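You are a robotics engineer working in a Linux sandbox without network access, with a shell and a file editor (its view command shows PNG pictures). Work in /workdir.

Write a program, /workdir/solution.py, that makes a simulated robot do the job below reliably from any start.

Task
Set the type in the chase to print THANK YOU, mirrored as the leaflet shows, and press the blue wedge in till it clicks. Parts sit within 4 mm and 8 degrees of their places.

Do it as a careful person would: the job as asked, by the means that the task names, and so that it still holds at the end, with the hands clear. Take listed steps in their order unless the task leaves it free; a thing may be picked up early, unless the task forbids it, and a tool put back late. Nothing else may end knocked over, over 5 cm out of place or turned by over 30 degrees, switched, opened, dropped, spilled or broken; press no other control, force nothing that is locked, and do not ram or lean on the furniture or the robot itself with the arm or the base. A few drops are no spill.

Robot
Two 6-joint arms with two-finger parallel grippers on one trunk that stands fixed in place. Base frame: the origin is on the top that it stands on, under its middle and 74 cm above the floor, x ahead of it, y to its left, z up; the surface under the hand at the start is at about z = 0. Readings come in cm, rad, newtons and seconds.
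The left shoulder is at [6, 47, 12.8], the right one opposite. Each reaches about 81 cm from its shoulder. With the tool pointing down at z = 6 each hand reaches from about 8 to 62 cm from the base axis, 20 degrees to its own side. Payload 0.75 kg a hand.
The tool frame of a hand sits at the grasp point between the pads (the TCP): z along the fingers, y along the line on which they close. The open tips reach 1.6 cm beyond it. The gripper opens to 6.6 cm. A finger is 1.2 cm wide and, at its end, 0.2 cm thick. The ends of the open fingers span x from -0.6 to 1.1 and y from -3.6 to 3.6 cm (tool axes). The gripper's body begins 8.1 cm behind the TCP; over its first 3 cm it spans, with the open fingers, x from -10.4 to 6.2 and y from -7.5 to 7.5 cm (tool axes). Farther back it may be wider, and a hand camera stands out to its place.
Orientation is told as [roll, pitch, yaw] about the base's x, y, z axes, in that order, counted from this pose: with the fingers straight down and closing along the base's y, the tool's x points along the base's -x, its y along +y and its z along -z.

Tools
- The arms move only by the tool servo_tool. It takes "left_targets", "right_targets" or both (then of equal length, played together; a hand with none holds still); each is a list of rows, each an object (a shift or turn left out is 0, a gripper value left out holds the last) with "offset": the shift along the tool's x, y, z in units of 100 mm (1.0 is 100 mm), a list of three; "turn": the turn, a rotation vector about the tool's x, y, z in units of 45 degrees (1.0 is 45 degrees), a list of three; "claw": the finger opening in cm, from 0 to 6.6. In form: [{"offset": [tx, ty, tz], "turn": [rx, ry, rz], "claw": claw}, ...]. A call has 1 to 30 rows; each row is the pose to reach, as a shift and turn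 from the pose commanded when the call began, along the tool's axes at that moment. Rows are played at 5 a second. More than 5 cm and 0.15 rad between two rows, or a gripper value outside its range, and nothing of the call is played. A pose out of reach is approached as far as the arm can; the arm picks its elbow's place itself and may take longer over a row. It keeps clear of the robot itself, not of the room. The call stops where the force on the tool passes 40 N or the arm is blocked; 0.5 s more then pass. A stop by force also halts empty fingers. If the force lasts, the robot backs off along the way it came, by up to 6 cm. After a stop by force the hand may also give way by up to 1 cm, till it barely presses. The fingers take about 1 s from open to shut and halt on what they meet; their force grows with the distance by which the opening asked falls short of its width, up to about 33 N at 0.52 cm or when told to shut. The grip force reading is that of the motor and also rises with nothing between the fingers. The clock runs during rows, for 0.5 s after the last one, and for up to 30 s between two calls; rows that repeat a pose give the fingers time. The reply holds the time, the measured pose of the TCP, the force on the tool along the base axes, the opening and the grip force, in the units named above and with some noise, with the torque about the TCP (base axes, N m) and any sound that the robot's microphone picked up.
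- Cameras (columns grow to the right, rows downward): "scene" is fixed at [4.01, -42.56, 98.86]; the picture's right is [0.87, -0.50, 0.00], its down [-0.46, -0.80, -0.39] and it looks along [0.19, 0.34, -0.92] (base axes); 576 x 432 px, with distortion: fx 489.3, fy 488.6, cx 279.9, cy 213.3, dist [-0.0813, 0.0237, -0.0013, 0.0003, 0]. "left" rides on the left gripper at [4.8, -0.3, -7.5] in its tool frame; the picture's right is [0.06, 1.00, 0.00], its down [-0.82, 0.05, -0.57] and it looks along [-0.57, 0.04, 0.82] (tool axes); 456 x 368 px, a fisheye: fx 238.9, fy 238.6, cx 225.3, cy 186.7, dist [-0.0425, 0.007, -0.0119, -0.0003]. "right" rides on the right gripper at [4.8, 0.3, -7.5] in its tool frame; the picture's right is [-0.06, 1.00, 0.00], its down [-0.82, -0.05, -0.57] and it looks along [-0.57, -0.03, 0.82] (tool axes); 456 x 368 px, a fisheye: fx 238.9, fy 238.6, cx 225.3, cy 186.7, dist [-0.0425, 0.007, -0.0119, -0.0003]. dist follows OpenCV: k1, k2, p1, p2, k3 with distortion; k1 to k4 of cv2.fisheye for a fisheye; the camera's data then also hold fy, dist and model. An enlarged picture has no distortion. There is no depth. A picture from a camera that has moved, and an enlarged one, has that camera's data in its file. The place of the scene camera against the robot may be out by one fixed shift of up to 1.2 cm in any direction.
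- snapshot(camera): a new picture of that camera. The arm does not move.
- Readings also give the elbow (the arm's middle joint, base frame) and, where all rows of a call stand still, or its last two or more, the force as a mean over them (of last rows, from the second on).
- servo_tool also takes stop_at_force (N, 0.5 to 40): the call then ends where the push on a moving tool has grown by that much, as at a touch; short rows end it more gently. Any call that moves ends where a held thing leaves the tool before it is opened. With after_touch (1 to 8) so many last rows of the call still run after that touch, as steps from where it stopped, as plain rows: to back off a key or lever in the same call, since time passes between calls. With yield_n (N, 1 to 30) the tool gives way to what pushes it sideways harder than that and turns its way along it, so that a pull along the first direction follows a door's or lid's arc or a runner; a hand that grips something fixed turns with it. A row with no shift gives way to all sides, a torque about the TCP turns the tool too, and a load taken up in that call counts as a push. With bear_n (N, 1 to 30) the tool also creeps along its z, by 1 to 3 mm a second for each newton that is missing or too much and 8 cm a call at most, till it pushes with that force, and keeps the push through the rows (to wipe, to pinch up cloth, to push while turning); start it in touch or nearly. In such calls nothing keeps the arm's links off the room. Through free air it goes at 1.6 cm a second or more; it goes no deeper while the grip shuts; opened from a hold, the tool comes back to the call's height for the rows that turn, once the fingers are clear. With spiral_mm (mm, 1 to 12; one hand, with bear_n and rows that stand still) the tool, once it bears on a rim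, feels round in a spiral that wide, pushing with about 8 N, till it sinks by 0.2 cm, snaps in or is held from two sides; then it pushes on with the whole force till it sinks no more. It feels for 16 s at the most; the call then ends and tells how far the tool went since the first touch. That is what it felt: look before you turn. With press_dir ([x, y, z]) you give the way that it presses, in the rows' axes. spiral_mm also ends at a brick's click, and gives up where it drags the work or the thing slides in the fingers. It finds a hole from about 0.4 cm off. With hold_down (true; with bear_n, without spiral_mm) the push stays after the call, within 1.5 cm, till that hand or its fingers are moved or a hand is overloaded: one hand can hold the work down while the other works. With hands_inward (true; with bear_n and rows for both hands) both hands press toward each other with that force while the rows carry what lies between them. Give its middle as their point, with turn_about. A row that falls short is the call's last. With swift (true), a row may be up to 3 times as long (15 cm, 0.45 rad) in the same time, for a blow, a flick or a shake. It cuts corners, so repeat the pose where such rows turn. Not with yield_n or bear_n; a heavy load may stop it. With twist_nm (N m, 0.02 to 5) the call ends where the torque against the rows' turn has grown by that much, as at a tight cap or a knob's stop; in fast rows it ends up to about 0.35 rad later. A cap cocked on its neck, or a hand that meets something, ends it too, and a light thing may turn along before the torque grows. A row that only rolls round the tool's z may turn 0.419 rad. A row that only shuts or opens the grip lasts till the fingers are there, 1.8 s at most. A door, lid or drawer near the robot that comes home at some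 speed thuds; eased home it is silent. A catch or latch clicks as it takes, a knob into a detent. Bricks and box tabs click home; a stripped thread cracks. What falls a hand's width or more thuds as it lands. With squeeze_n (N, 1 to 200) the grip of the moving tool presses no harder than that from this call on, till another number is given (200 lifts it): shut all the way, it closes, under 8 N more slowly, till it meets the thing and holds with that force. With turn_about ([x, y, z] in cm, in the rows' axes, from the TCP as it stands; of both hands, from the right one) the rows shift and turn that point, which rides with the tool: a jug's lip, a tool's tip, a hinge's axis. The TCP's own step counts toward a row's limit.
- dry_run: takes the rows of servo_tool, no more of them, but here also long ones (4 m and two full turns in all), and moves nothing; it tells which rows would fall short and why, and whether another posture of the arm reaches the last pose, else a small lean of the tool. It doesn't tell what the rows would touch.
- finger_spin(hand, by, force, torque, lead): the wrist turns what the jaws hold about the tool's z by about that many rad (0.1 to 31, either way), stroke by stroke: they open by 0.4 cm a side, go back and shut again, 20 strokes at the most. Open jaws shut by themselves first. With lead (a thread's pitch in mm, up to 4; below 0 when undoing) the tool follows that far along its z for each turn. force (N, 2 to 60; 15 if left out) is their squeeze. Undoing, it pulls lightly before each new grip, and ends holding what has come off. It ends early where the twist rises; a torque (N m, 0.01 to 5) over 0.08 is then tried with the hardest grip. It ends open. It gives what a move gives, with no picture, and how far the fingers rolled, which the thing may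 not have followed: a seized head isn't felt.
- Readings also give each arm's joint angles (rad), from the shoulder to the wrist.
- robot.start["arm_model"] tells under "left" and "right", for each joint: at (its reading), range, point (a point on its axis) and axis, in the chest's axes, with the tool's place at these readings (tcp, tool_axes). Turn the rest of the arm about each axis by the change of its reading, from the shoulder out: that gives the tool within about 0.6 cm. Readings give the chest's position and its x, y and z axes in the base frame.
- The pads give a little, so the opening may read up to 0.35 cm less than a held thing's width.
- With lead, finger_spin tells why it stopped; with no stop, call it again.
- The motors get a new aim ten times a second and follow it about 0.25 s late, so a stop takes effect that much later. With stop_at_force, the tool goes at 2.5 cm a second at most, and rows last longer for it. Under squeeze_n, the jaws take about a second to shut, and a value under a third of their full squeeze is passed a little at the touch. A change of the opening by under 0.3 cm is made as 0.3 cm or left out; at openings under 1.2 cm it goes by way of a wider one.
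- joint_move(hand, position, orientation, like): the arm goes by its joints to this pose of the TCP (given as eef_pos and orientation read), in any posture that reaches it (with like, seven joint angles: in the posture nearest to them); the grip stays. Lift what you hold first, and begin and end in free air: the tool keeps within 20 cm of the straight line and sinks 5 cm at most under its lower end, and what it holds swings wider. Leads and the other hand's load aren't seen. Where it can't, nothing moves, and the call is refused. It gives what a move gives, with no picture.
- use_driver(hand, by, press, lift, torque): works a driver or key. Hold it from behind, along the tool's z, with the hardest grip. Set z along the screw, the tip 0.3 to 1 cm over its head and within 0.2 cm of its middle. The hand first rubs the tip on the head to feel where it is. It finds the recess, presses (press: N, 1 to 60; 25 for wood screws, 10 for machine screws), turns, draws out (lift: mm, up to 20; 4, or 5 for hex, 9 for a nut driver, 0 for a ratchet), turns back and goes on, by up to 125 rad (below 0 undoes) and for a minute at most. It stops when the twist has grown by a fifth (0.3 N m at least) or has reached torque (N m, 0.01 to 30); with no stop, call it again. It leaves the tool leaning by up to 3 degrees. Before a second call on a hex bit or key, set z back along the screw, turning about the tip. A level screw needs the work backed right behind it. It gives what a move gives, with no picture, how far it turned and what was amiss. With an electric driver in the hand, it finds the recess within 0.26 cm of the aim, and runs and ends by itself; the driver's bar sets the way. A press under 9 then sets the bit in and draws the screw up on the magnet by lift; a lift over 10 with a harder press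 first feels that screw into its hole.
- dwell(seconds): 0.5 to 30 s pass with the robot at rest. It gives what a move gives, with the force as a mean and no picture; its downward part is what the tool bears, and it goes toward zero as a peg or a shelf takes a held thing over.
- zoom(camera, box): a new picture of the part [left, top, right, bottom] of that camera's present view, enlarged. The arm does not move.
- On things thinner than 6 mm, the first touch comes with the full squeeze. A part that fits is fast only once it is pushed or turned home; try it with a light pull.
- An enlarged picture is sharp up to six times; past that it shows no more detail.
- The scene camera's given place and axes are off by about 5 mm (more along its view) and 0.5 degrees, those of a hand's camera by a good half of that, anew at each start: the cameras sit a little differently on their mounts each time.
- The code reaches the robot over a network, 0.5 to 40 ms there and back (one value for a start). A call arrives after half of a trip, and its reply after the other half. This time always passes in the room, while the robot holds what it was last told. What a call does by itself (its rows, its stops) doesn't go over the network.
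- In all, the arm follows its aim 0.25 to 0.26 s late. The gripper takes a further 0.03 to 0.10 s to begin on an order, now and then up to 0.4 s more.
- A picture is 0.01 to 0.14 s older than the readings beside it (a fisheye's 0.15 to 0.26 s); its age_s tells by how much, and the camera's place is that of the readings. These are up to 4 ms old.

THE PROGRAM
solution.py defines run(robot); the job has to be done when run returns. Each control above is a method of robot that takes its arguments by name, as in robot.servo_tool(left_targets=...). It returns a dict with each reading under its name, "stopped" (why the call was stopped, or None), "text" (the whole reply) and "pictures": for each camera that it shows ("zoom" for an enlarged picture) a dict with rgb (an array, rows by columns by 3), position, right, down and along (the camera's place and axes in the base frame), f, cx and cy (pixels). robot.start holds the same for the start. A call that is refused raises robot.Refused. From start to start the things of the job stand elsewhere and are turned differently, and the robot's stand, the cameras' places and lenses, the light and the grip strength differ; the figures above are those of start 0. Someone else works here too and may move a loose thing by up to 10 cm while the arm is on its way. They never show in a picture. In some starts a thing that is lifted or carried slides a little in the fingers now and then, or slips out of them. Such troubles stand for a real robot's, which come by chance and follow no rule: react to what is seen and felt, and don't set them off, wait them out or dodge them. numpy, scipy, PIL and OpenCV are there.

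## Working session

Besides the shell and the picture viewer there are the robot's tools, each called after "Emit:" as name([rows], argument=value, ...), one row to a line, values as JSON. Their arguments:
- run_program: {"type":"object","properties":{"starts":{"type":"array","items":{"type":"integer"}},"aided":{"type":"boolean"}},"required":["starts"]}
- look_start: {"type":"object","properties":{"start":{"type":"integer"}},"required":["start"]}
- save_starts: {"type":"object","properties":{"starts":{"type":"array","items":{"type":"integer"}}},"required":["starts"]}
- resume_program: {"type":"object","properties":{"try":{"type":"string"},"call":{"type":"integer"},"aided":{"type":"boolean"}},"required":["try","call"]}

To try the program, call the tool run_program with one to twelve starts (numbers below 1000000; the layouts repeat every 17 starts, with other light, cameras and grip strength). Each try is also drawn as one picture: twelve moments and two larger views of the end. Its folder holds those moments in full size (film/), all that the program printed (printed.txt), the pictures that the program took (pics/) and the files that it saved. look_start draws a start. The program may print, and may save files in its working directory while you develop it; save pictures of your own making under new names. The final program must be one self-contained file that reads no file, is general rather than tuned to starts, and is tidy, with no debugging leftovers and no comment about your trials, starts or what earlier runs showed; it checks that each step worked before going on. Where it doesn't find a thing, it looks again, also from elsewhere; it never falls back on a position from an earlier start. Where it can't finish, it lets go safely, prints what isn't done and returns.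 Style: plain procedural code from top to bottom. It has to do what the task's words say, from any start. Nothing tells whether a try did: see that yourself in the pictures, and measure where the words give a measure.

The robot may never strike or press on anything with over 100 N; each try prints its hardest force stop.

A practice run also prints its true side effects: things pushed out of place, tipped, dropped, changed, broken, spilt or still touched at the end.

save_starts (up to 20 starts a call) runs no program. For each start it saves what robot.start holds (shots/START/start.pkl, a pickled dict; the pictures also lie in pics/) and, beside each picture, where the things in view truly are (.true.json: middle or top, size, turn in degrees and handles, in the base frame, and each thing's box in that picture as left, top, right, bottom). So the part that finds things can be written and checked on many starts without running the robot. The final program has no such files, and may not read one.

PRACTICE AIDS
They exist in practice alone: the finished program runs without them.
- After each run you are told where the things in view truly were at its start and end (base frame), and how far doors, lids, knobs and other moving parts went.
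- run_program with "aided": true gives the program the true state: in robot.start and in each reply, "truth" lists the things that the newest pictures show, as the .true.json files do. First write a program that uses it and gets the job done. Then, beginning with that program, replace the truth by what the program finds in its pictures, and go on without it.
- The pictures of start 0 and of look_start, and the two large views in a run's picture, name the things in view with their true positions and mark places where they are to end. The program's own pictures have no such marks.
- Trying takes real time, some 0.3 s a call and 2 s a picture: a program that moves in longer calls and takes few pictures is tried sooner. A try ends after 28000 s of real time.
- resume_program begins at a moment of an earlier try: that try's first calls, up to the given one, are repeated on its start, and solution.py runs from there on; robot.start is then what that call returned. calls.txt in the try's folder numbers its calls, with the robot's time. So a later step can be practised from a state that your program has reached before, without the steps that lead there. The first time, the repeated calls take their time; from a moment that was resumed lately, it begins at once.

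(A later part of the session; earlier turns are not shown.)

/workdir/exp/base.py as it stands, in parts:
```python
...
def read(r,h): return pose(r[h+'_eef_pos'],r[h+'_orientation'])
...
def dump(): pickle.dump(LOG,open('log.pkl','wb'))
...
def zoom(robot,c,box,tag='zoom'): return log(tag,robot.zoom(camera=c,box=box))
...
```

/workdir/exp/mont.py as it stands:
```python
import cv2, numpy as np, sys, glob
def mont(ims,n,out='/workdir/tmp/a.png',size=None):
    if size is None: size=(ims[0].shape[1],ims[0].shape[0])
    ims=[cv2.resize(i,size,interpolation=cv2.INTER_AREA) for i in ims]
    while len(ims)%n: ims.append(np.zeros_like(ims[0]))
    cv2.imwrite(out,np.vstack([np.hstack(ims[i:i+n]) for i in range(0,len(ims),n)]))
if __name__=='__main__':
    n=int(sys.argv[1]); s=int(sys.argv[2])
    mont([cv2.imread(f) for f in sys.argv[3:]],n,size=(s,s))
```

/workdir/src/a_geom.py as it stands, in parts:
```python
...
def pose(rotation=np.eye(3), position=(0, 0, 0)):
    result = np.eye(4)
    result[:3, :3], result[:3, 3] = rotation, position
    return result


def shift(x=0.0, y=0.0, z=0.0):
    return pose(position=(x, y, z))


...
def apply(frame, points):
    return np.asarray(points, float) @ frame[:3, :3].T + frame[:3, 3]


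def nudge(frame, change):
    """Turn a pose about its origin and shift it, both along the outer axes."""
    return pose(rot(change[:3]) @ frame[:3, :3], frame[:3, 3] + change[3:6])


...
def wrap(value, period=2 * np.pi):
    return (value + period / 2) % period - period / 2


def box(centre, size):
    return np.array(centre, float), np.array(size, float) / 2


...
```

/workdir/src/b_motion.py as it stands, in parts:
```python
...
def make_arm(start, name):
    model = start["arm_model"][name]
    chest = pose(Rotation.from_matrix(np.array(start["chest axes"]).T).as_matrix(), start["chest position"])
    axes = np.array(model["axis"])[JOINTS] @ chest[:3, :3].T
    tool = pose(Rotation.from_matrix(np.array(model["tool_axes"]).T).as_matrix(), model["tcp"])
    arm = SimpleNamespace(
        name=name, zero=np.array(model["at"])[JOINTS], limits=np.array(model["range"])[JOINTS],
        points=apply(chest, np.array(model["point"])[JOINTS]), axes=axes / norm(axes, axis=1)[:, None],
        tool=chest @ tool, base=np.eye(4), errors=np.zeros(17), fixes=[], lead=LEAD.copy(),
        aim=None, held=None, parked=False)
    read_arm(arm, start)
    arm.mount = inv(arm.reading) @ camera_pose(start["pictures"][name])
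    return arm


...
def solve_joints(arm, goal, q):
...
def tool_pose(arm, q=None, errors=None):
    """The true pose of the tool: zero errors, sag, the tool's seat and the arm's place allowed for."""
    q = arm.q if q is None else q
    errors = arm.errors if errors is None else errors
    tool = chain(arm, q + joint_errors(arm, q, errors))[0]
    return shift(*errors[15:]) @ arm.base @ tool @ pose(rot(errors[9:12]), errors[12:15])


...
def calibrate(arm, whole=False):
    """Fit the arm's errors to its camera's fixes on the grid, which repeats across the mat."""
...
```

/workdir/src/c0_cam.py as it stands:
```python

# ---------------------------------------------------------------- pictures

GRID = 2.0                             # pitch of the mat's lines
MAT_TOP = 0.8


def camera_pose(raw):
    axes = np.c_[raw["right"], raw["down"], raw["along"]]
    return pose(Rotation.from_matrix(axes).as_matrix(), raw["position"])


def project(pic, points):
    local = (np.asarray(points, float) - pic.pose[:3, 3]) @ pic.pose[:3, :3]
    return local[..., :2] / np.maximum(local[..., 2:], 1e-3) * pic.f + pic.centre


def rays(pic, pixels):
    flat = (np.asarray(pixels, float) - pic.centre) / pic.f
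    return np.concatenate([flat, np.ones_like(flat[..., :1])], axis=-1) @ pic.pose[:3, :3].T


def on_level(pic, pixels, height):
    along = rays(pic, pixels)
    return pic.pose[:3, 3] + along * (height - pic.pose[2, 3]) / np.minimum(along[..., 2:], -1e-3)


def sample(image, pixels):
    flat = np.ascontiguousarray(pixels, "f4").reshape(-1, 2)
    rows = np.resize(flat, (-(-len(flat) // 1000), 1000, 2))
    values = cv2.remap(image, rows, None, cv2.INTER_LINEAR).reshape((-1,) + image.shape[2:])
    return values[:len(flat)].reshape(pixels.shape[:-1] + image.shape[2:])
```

View /workdir/tmp/a.png

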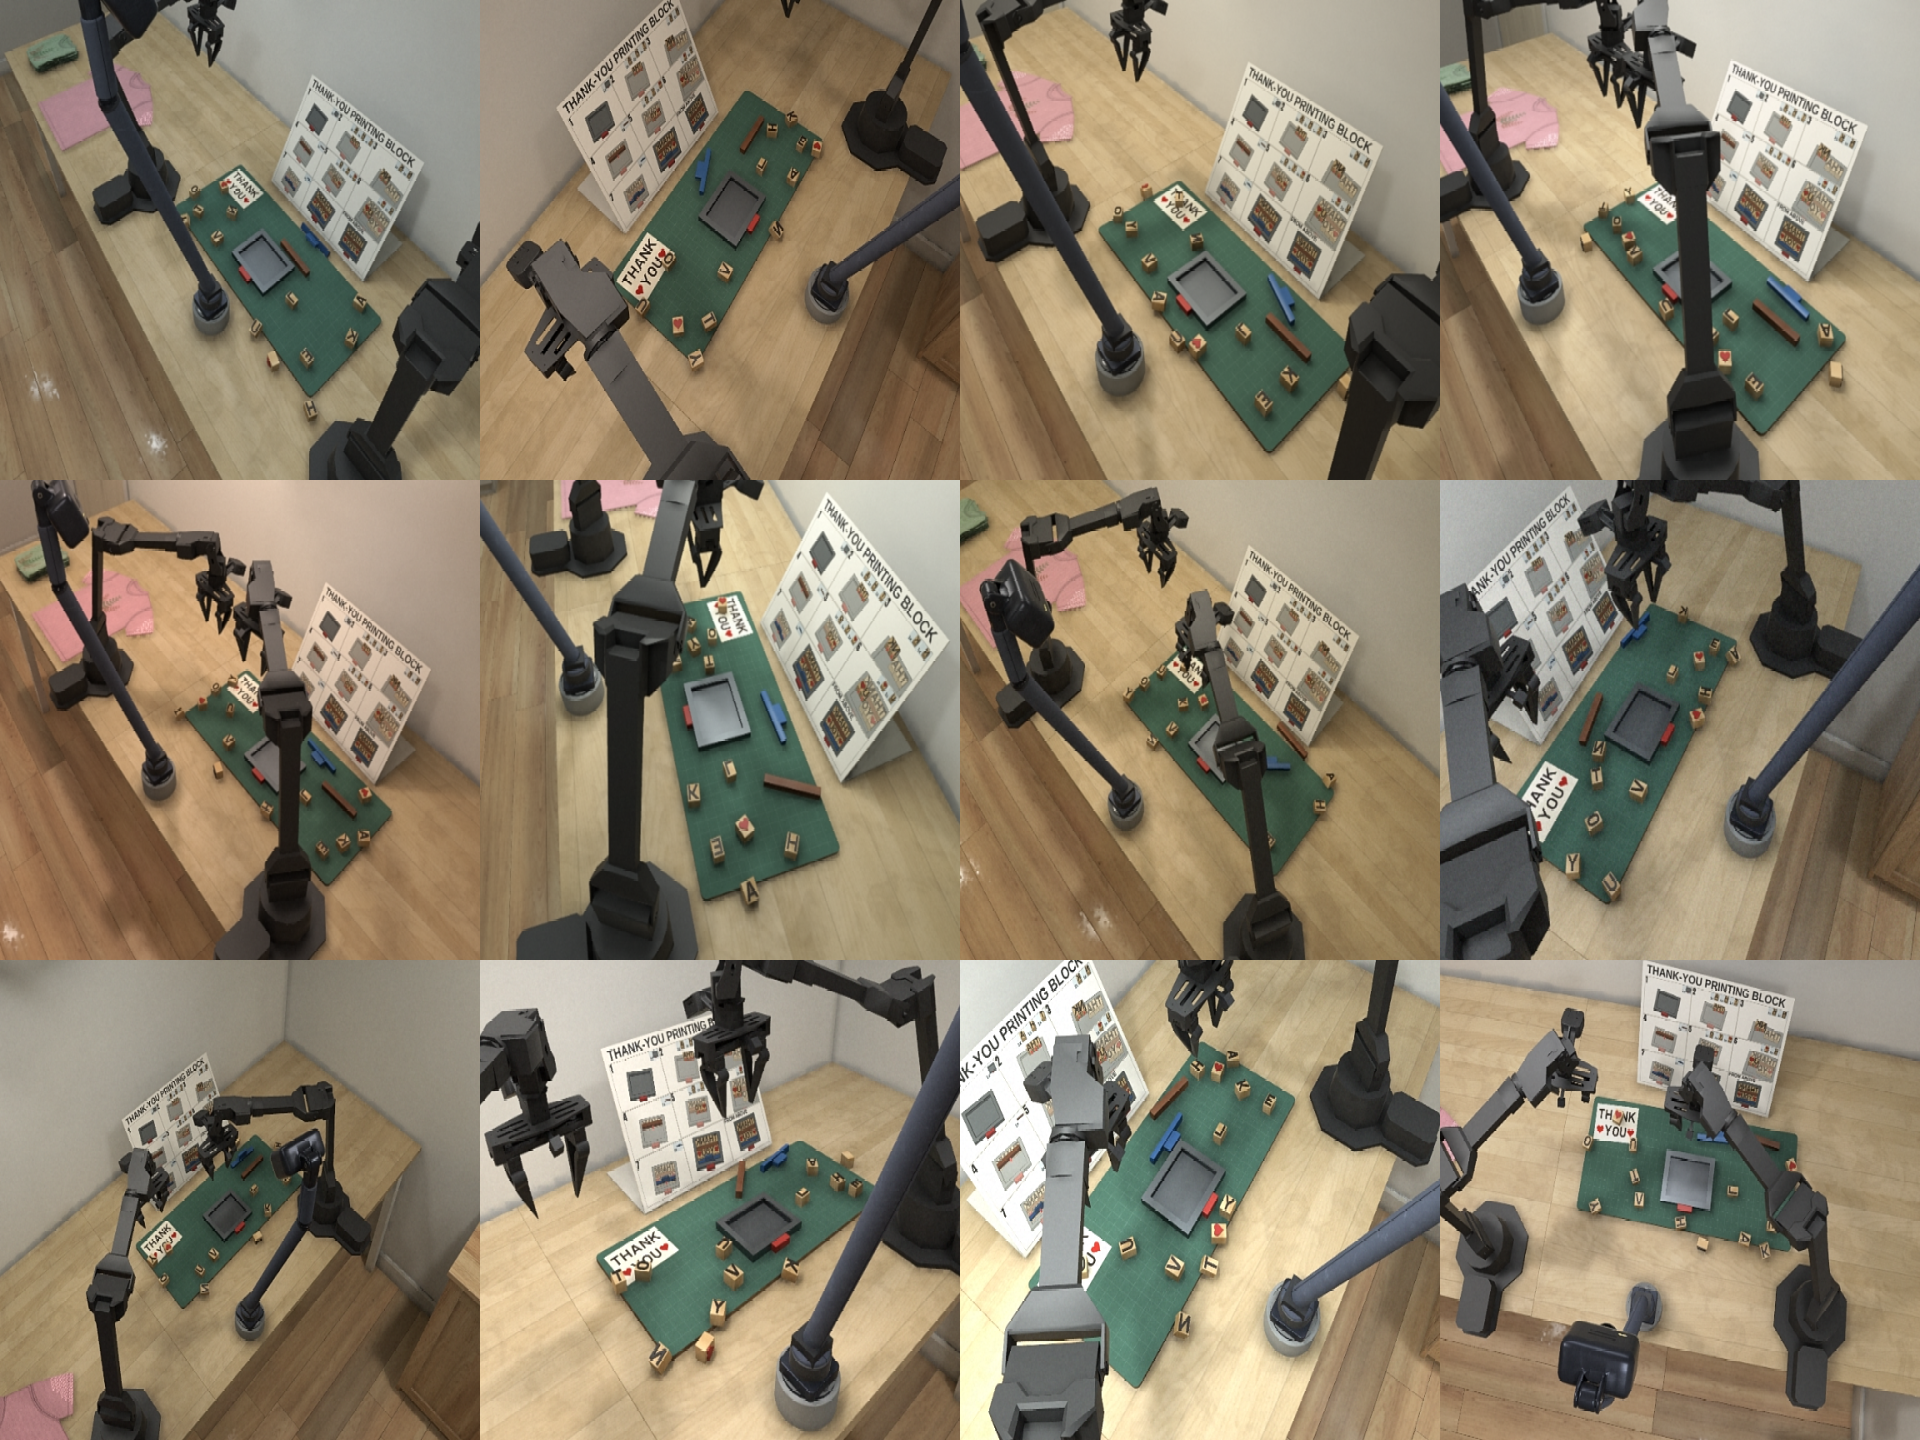

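```bash
cd /workdir; export OMP_NUM_THREADS=1 OPENBLAS_NUM_THREADS=1; cat runs/009_start2/pics/004_zoom.json; echo; cat runs/009_start2/pics/000_right.json; python3 -c "
import pickle,numpy as np,sys
sys.path.insert(0,'exp')
import types
L=pickle.load(open('runs/009_start2/log.pkl','rb'))
print(L['pics'][0]['raw']); print(L['calls'][5])
"; python3 exp/mont.py 4 456 runs/009_start2/pics/{004,009,022,037}_zoom.png
```

```text
{"position": [29.01, -10.53, 31.78], "right": [0.0582, 0.9982, -0.011], "down": [0.8211, -0.0416, 0.5694], "along": [0.5679, -0.0422, -0.822], "f": 238.9, "cx": 225.3, "cy": 186.7, "fy": 238.6, "dist": [-0.0425, 0.007, -0.0119, -0.0003], "model": "fisheye", "age_s": 0.202}{'position': array([ 29.11, -26.38,  13.47]), 'right': array([-0.9982,  0.0594,  0.0016]), 'down': array([0.0496, 0.8163, 0.5755]), 'along': array([ 0.0328,  0.5746, -0.8177]), 'f': 255.8, 'cx': 228.6, 'cy': 383.8, 'age_s': 0.203}
{'stopped': None, 'clock': 12.1, 'left_eef_pos': [25.08, 45.13, 22.02], 'left_orientation': [-0.002, -0.002, 0.002], 'left_ft_force': [4.6, -1.3, 2.1], 'left_moment': [0.01, 0.24, 0.05], 'left_gripper_width': 6.6, 'left_grip_force': 0.1, 'left_joint angles': [0.098, -0.559, 0.0, 2.11, 0.002, 1.59, 0.098], 'left_elbow': [-4.79, 48.09, 41.4], 'right_eef_pos': [29.37, -21.64, 5.98], 'right_orientation': [0.0, -0.002, 1.571], 'right_ft_force': [1.5, 2.4, 5.1], 'right_moment': [-0.32, 0.18, 0.06], 'right_gripper_width': 6.6, 'right_grip_force': 0.1, 'right_joint angles': [0.826, 0.108, 0.0, 2.026, 0.002, 1.007, -0.747], 'right_elbow': [12.19, -40.3, 41.99], "right joints allow a turn about the tool's z of": [3.665, -2.269], 'chest position': [0.01, 0.0, 12.79], 'chest axes': [[1.0, 0.0, 0.0], [0.0, 1.0, 0.0], [0.0, 0.0, 1.0]]}cat: runs/009_start2/pics/004_zoom.json: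 No such file or directory
[ WARN:0@0.011] global loadsave.cpp:275 findDecoder imread_('runs/009_start2/pics/004_zoom.png'): can't open/read file: check file path/integrity
[ WARN:0@0.018] global loadsave.cpp:275 findDecoder imread_('runs/009_start2/pics/022_zoom.png'): can't open/read file: check file path/integrity
[ WARN:0@0.018] global loadsave.cpp:275 findDecoder imread_('runs/009_start2/pics/037_zoom.png'): can't open/read file: check file path/integrity
Traceback (most recent call last):
  File "/workdir/exp/mont.py", line 9, in <module>
    mont([cv2.imread(f) for f in sys.argv[3:]],n,size=(s,s))
    ~~~~^^^^^^^^^^^^^^^^^^^^^^^^^^^^^^^^^^^^^^^^^^^^^^^^^^^^
  File "/workdir/exp/mont.py", line 4, in mont
    ims=[cv2.resize(i,size,interpolation=cv2.INTER_AREA) for i in ims]
         ~~~~~~~~~~^^^^^^^^^^^^^^^^^^^^^^^^^^^^^^^^^^^^^
cv2.error: OpenCV(4.12.0) /io/opencv/modules/imgproc/src/resize.cpp:4208: error: (-215:Assertion failed) !ssize.empty() in function 'resize'
```

View /workdir/tmp/a.png

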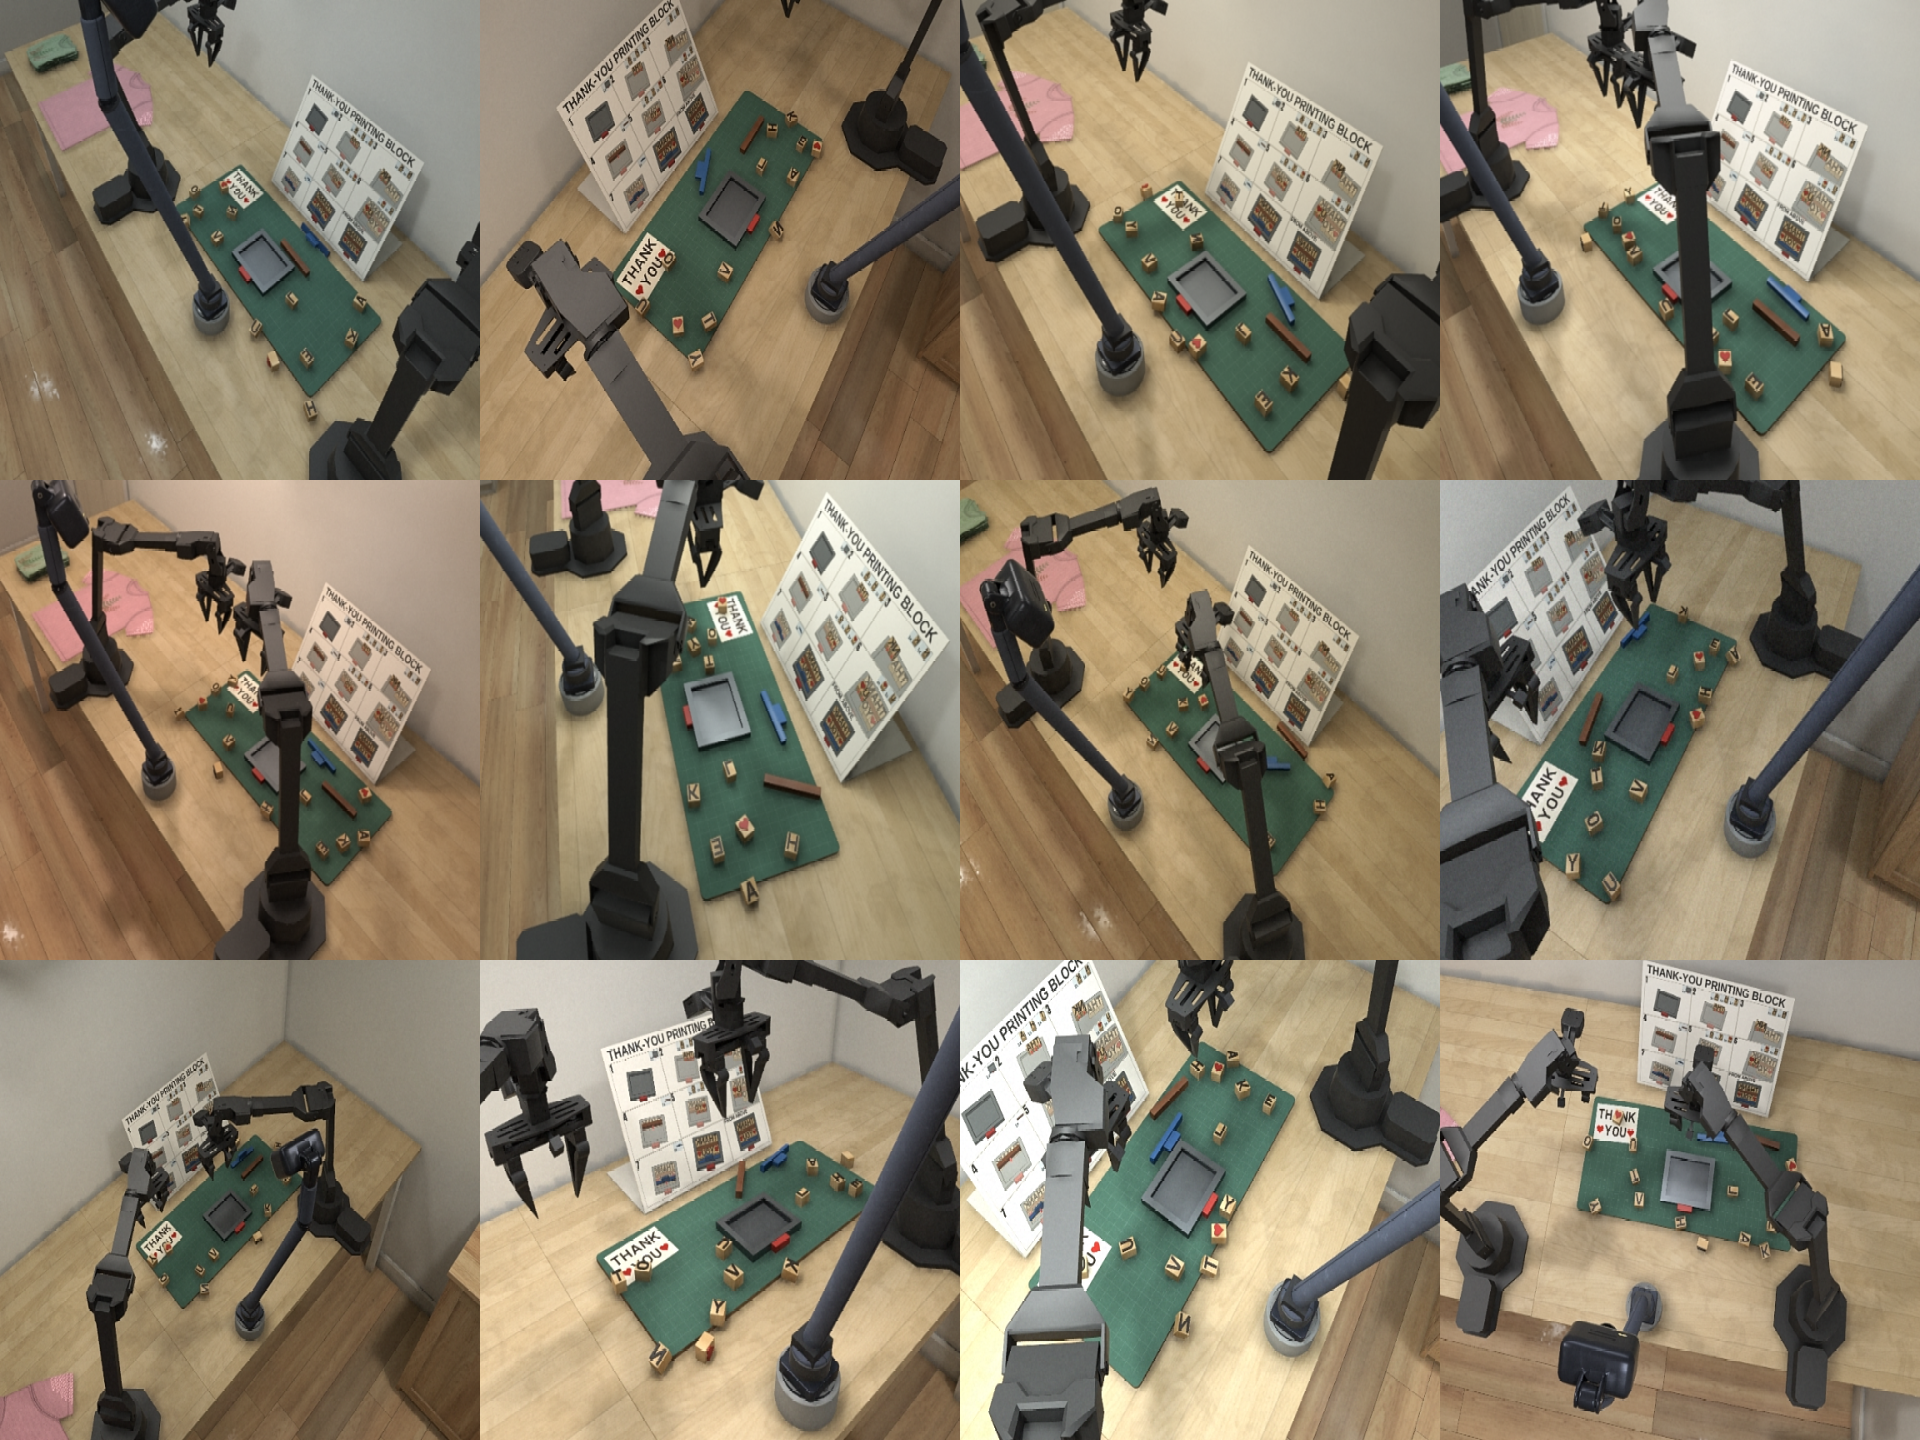

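```bash
cd /workdir; export OMP_NUM_THREADS=1 OPENBLAS_NUM_THREADS=1; F=($(ls runs/009_start2/pics/*zoom.png)); python3 exp/mont.py 3 456 ${F[0]} ${F[5]} ${F[10]}; python3 -c "
import cv2;print(cv2.imread('${F[0]}').shape)"; for f in runs/005_start0/pics/*zoom.json; do python3 -c "
import json;d=json.load(open('$f'));print('$f'[-13:-10],d['f'],d['cx'],d['cy'],d['along'],end=' | ')"; done; grep -n zoom runs/005_start0/calls.txt | head -30
```

```text
(456, 456, 3)
077 385.3 228.6 231.9 [0.0162, 0.5563, -0.8309] | 079 385.3 228.6 231.9 [0.5632, -0.0468, -0.825] | 082 385.3 228.6 231.9 [-0.0398, -0.5827, -0.8118] | 084 385.3 228.6 231.9 [0.1948, -0.6019, -0.7745] | 086 385.3 228.6 231.9 [-0.0526, -0.3304, -0.9423] | 089 385.3 228.6 231.9 [0.0985, -0.0442, -0.9942] | 091 385.3 228.6 231.9 [0.0124, 0.0787, -0.9968] | 093 385.3 228.6 231.9 [0.0138, 0.5537, -0.8326] | 096 333.0 228.5 187.5 [0.0138, 0.5539, -0.8325] | 098 333.0 228.5 187.5 [0.0159, 0.5557, -0.8312] | 100 333.0 228.5 187.5 [0.0156, 0.5554, -0.8315] | 103 333.0 228.5 187.5 [0.0169, 0.5564, -0.8307] | 105 333.0 228.5 187.5 [0.0171, 0.5566, -0.8306] | 67:67 55.0 s zoom
69:69 58.2 s zoom
71:71 61.3 s zoom
73:73 62.7 s zoom
75:75 64.3 s zoom
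77:77 67.4 s zoom
79:79 70.6 s zoom
81:81 72.2 s zoom
83:83 73.8 s zoom
85:85 75.5 s zoom
87:87 77.3 s zoom
89:89 79.1 s zoom
91:91 80.8 s zoom
```

View /workdir/tmp/a.png

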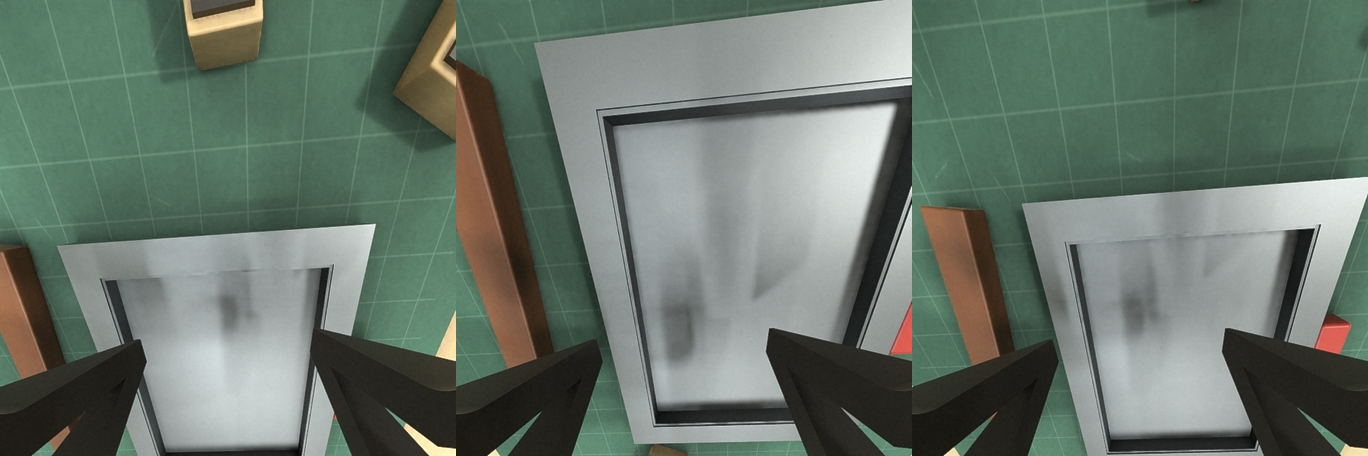

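```bash
cd /workdir; cat > src/a2_parts.py <<'EOF'


# ---------------------------------------------------------------- the things

# A part's frame lies in the middle of its foot: x along the row, y toward the letter's top.
MAT_SIZE, MAT_TOP, GRID = np.array([28.0, 64.0]), 0.8, 2.0
WIDTH = {"T": 2.2, "H": 2.3, "A": 2.5, "N": 2.4, "K": 2.4, "Y": 2.5, "O": 2.2, "U": 2.2, "heart": 2.45,
         "L": 2.0, "E": 2.0, "V": 2.6, "blank": 2.35}
LENGTH, SHOULDER, FACE = 3.0, 2.12, 2.3    # a block's length, and the height of its wood and its letter
POCKET = np.array([11.93, 9.3])
FLOOR, WALL = 0.4, 1.1                     # the chase's floor over the mat, and its walls over the floor
RIM = np.array([14.8, 12.15])

SOLIDS = {kind: [box((0, 0, SHOULDER / 2), (width, LENGTH, SHOULDER))] for kind, width in WIDTH.items()}
SOLIDS["bar"] = [box((0, 0, 0.8), (11.8, 1.6, 1.6))]
SOLIDS["wedge"] = SOLIDS["bar"] + [box((0, 0, 2.4), (4.4, 1.0, 1.6))]
SOLIDS["chase"] = [box((0, 0, -FLOOR / 2), (*RIM, FLOOR)), box((0, -6.75, 0.35), (4.2, 1.4, 1.5))] + [
    box(np.r_[side * (RIM + POCKET) / 4, WALL / 2], np.r_[np.where(side, (RIM - POCKET) / 2, RIM), WALL])
    for side in np.array([(1, 0), (-1, 0), (0, 1), (0, -1)])]
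SOLIDS["mat"] = [box((0, 0, MAT_TOP / 2), (*MAT_SIZE, MAT_TOP))]
SOLIDS["leaflet"] = [box((0, 5, 15), (42, 10, 30))]
SOLIDS["trunk"] = [box((0, 0, 50), (9, 9, 100))]
SOLIDS["stand"] = [box((0, 0, 1), (18, 18, 2)), box((0, 0, 8), (12, 12, 16))]


def make_thing(kind, place, score=0.0):
    return SimpleNamespace(kind=kind, pose=place, score=score, seated=False)


def middle(thing):
    return apply(thing.pose, SOLIDS[thing.kind][0][0])


def solids_of(things):
    """The boxes of these things, as inverse poses and half sizes."""
    pairs = [(inv(thing.pose @ shift(*centre)), half) for thing in things for centre, half in SOLIDS[thing.kind]]
    return np.array([pair[0] for pair in pairs]), np.array([pair[1] for pair in pairs])


def gaps(points, solids):
    """Each point's distance from the nearest box, below zero inside."""
    frames, halves = solids
    beyond = np.abs(points @ frames[:, :3, :3].transpose(0, 2, 1) + frames[:, None, :3, 3]) - halves[:, None]
    return (norm(np.maximum(beyond, 0), axis=2) + np.minimum(beyond.max(axis=2), 0)).min(axis=0)


def skin(solid, pitch):
    """Points all over a box."""
    centre, half = solid
    points = np.array(list(product(*[np.linspace(-1, 1, int(2 * size / pitch) + 2) for size in half])))
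    return centre + half * points[np.abs(points).max(axis=1) == 1]


TIP = 1.6                                  # how far the fingertips reach beyond the tool's point
OPEN = 6.6
FINGER = np.array([(x * (0.5 + 0.25 * up), y * (0.15 + 0.25 * up), TIP - up)
                   for up in (0, 0.3, 0.6, 1, 1.5, 2, 3, 4, 5, 7) for x in (-1, -0.5, 0, 0.5, 1) for y in (0, 1)])
HAND = np.vstack([skin(solid, 1.5) for solid in (
    box((0, 0, -9), (4.6, 15, 6)), box((4.5, 0, -9), (3.4, 3, 4.6)),
    box((-7, 0, -12.4), (6.8, 4.4, 4.2)), box((0, 0, -18), (7, 7, 12)))])


def fingers(opening):
    return [(FINGER + Y * opening / 2) * (1, side, 1) for side in (-1, 1)]
EOF
cat > src/c_pictures.py <<'EOF'


# ---------------------------------------------------------------- pictures

WIDE = [95, 0, 355, 200]                   # the part of a hand camera's view ahead of the fingers
MAT_TINT = np.array([-0.43, -0.15])        # tints are log(red / green) and log(blue / green)


def camera_pose(raw):
    axes = np.c_[raw["right"], raw["down"], raw["along"]]
    return pose(Rotation.from_matrix(axes).as_matrix(), raw["position"])


def make_picture(raw, place):
    shades = np.log(cv2.GaussianBlur(raw["rgb"].astype("f4"), (0, 0), 0.8) + 10)
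    valid = np.zeros(shades.shape[:2], "u1")
    valid[2:-2, 2:-2] = 1
    return SimpleNamespace(pose=place, f=raw["f"], centre=np.array([raw["cx"], raw["cy"]]), shades=shades, valid=valid)


def tint(shades):
    return shades[..., ::2] - shades[..., 1:2]


def is_green(shades):
    colour = tint(shades)
    return (colour[..., 0] < -0.18) & (colour[..., 1] < 0.05)


def project(pic, points):
    local = (points - pic.pose[:3, 3]) @ pic.pose[:3, :3]
    return local[..., :2] / np.maximum(local[..., 2:], 1e-3) * pic.f + pic.centre


def rays(pic, pixels):
    flat = (pixels - pic.centre) / pic.f
    return np.concatenate([flat, np.ones_like(flat[..., :1])], axis=-1)


def sample(image, pixels):
    flat = np.ascontiguousarray(pixels, "f4").reshape(-1, 2)
    rows = np.resize(flat, (len(flat) // 1000 + 1, 1000, 2))
    values = cv2.remap(image, rows, None, cv2.INTER_LINEAR).reshape((-1,) + image.shape[2:])
    return values[:len(flat)].reshape(pixels.shape[:-1] + image.shape[2:])


def lattice(centre, half, pitch, level):
    """Level points round a centre, x down the rows and y along them."""
    xs, ys = [np.arange(-int(size / pitch), int(size / pitch) + 1) * pitch for size in half]
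    return np.stack(np.broadcast_arrays(centre[0] + xs[:, None], centre[1] + ys, level), axis=-1)


def from_above(pic, points):
    pixels = project(pic, points)
    return sample(pic.shades, pixels), sample(pic.valid, pixels) > 0


def grid_marks(pic):
    """Pixels on the mat's lines, and the lines' directions there."""
    green = is_green(cv2.GaussianBlur(pic.shades, (0, 0), 1.3)).astype("u1")
    green = cv2.erode(cv2.morphologyEx(green, cv2.MORPH_CLOSE, np.ones((3, 3))) * pic.valid, np.ones((9, 9)))
    gy, gx = np.gradient(cv2.GaussianBlur(pic.shades.mean(axis=2), (0, 0), 1.1))
    (gxy, gxx), gyy = np.gradient(gx), np.gradient(gy, axis=0)
    ridge = np.hypot((gxx - gyy) / 2, gxy) - (gxx + gyy) / 2
    angle = np.arctan2(-2 * gxy, gyy - gxx) / 2
    across = np.dstack([np.cos(angle), np.sin(angle)])
    step = (gx * across[..., 0] + gy * across[..., 1]) / np.maximum(ridge, 1e-9)
    rows, columns = np.nonzero((green > 0) & (np.abs(step) < 0.55) & (ridge > 0))
    best = np.argsort(-ridge[rows, columns])[:int(0.035 * green.sum())]
    rows, columns = rows[best], columns[best]
    across = across[rows, columns]
    return np.c_[columns, rows] + step[rows, columns, None] * across, across[:, ::-1] * (-1, 1)


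def fix_on_grid(pic, origin, rough):
    """The camera's pose from the mat's grid, or None. A rough pose is searched round first."""
    def hits(place, sights):
        along = sights @ place[:3, :3].T
        return place[:2, 3] - origin + along[:, :2] * (MAT_TOP - place[2, 3]) / along[:, 2:]

    pixels, directions = grid_marks(pic)
    place, height = pic.pose, pic.pose[2, 3] - MAT_TOP
    sights = rays(pic, pixels)
    run = np.abs(hits(place, rays(pic, pixels + directions)) - hits(place, sights))
    down = -sights @ place[2, :3] / norm(sights, axis=1)
    keep = (down > 0.55) & (run.min(axis=1) < 0.45 * run.max(axis=1))
    sights, down, axis = sights[keep], down[keep], run[keep].argmin(axis=1)
    if min(axis.sum(), len(axis) - axis.sum()) < 120:
        return None
    if rough:
        some = slice(0, None, len(axis) // 500 + 1)
        turns = np.array(list(product(np.arange(-0.12, 0.121, 0.02), repeat=3)))
        along = (sights[some] @ (Rotation.from_rotvec(turns).as_matrix() @ place[:3, :3]).transpose(0, 2, 1))
        phase = (-np.where(axis[some], along[..., 1], along[..., 0]) / along[..., 2] * 2 * np.pi / GRID).astype("f4")
        lifts = np.arange(-2.1, 2.11, 0.3, dtype="f4")
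        groups = np.eye(2, dtype="f4")[axis[some]]
        waves = np.array([np.cos(phase * up) @ groups + 1j * (np.sin(phase * up) @ groups)
                          for up in lifts + np.float32(height)])
        i, k = np.unravel_index(np.abs(waves).sum(axis=2).argmax(), waves.shape[:2])
        slide = wrap(origin - place[:2, 3] - np.angle(waves[i, k]) * GRID / (2 * np.pi), GRID)
        place = nudge(place, np.r_[turns[k], slide, lifts[i]])
    index = np.arange(len(axis)), axis
    for tolerance in (0.5, 0.35, 0.2, 0.15, 0.1, 0.08, 0.06, 0.06):
        now = hits(place, sights)[index]
        slopes = np.stack([(hits(nudge(place, 1e-5 * unit), sights)[index] - now) / 1e-5 for unit in np.eye(6)], axis=1)
        miss = wrap(now, GRID)
        weight = np.clip(1 - (miss * down / tolerance) ** 2, 0, 1) ** 2 * down ** 2
        normal = slopes.T @ (slopes * weight[:, None]) + 1e-6 * np.eye(6)
        place = nudge(place, -np.linalg.solve(normal, slopes.T @ (weight * miss)))
    doubt = 0.02 * np.sqrt(np.diag(inv(normal))[:3].sum())
    pic.grid = (np.mean(np.abs(miss) < 0.06), doubt, len(miss))  # dbg
    return place if np.mean(np.abs(miss) < 0.06) > 0.6 and doubt < 0.002 else None


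def take_picture(job, arm, window=WIDE):
    """A picture from an arm's camera, placed by the arm and, where it shows enough, by the grid."""
    raw = job.robot.zoom(camera=arm.name, box=window)["pictures"]["zoom"]
    q = solve_joints(arm, camera_pose(raw) @ inv(arm.mount), arm.q)
    pic = make_picture(raw, tool_pose(arm, q) @ arm.mount)
    pic.shades[..., ::2] -= arm.cast.astype("f4")
    pic.q = q
    for finger in fingers(arm.opening - 0.2) + fingers(arm.opening + 0.3):
        outline = project(pic, apply(pic.pose @ inv(arm.lens), finger[finger[:, 2] > -4] * (1.2, 1, 1) + 0.1 * Z))
        cv2.fillConvexPoly(pic.valid, cv2.convexHull(np.clip(outline, -5e3, 5e3).astype("i4")), 0)
    seen = fix_on_grid(pic, job.mat.pose[:2, 3], rough=not arm.calibrated)
    pic.seen = seen  # dbg
    dbg_pic(job, arm, pic, raw)  # dbg
    if seen is not None:
        arm.fixes.append((q, seen))
        if arm.calibrated:
            calibrate(arm)
            pic.pose = tool_pose(arm, q) @ arm.mount
    return pic
EOF
python3 - <<'EOF'
import re
s=open('/workdir/src/b_motion.py').read()
s=s.replace("""        aim=None, held=None, parked=False)""","""        aim=None, held=None, parked=False, calibrated=False, cast=np.zeros(2))""")
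s=s.replace("""    arm.mount = inv(arm.reading) @ camera_pose(start["pictures"][name])""","""    arm.mount = arm.lens = inv(arm.reading) @ camera_pose(start["pictures"][name])""")
open('/workdir/src/b_motion.py','w').write(s)
EOF
cat > src/dbg.py <<'EOF'


import pickle, time
DBG = dict(calls=[], pics=[], notes=[], t0=time.time(), log=open('log.txt', 'w'))
def dbg_reply(job, reply):
    job.clock = reply['clock']
    DBG['calls'].append({k: v for k, v in reply.items() if k not in ('pictures', 'text', 'truth')})
    if 'truth' in reply: job.truth = reply['truth']
    extra = [l for l in reply['text'].split('\n') if not l.startswith(('clock', 'left_', 'right_', 'chest', 'left joints', 'right joints', 'stops so'))]
    if extra: say(job, '  reply:', extra)
def say(job, *a):
    print('[%.0f|c%d|p%d]' % (getattr(job, 'clock', 0), len(DBG['calls']), len(DBG['pics'])), *[np.round(x, 2) if isinstance(x, (np.ndarray, float, np.floating)) else x for x in a], file=DBG['log'], flush=True)
def dbg_pic(job, arm, pic, raw):
    pic.index = len(DBG['pics'])
    DBG['pics'].append(dict(arm=arm.name if arm else None, opening=arm.opening if arm else None, pic=pic, lens=arm.lens.copy() if arm else None,
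        raw={k: v for k, v in raw.items() if k != 'rgb'}, png=cv2.imencode('.png', np.ascontiguousarray(raw['rgb']))[1], clock=getattr(job, 'clock', 0),
        mount=arm.mount.copy() if arm else None, held=getattr(arm, 'held', None) and (arm.held.kind, arm.grip.copy()), tag=getattr(job, 'tag', ''),
        things=[(t.kind, t.pose.copy(), t.seated) for t in getattr(job, 'things', [])]))
def dbg_dump(job):
    DBG['log'].close(); DBG['log'] = None
    DBG['start'] = {k: v for k, v in job.robot.start.items() if k != 'pictures'}
    DBG['job'] = {k: v for k, v in vars(job).items() if k not in ('robot', 'pics')}
    for p in DBG['pics']:
        pic = p.pop('pic')
        p['attrs'] = {k: v for k, v in vars(pic).items() if k not in ('shades', 'valid')}
        p['valid'] = cv2.imencode('.png', pic.valid)[1]
        rgb = cv2.imdecode(p['png'], 1)
        p['cast'] = (np.log(cv2.GaussianBlur(rgb.astype('f4'), (0, 0), 0.8) + 10) - pic.shades)[5, 5]
    pickle.dump(DBG, open('log.pkl', 'wb'))
    print('real time %.0f cpu %.0f' % (time.time() - DBG['t0'], time.process_time()))
np.set_printoptions(precision=2, suppress=True, linewidth=200)
EOF
rm src/c0_cam.py; grep -n "" runs/009_start2/calls.txt | head -3
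```

```text
1:1 0.8 s joint_move
2:2 1.5 s joint_move
3:3 4.9 s servo_tool
```

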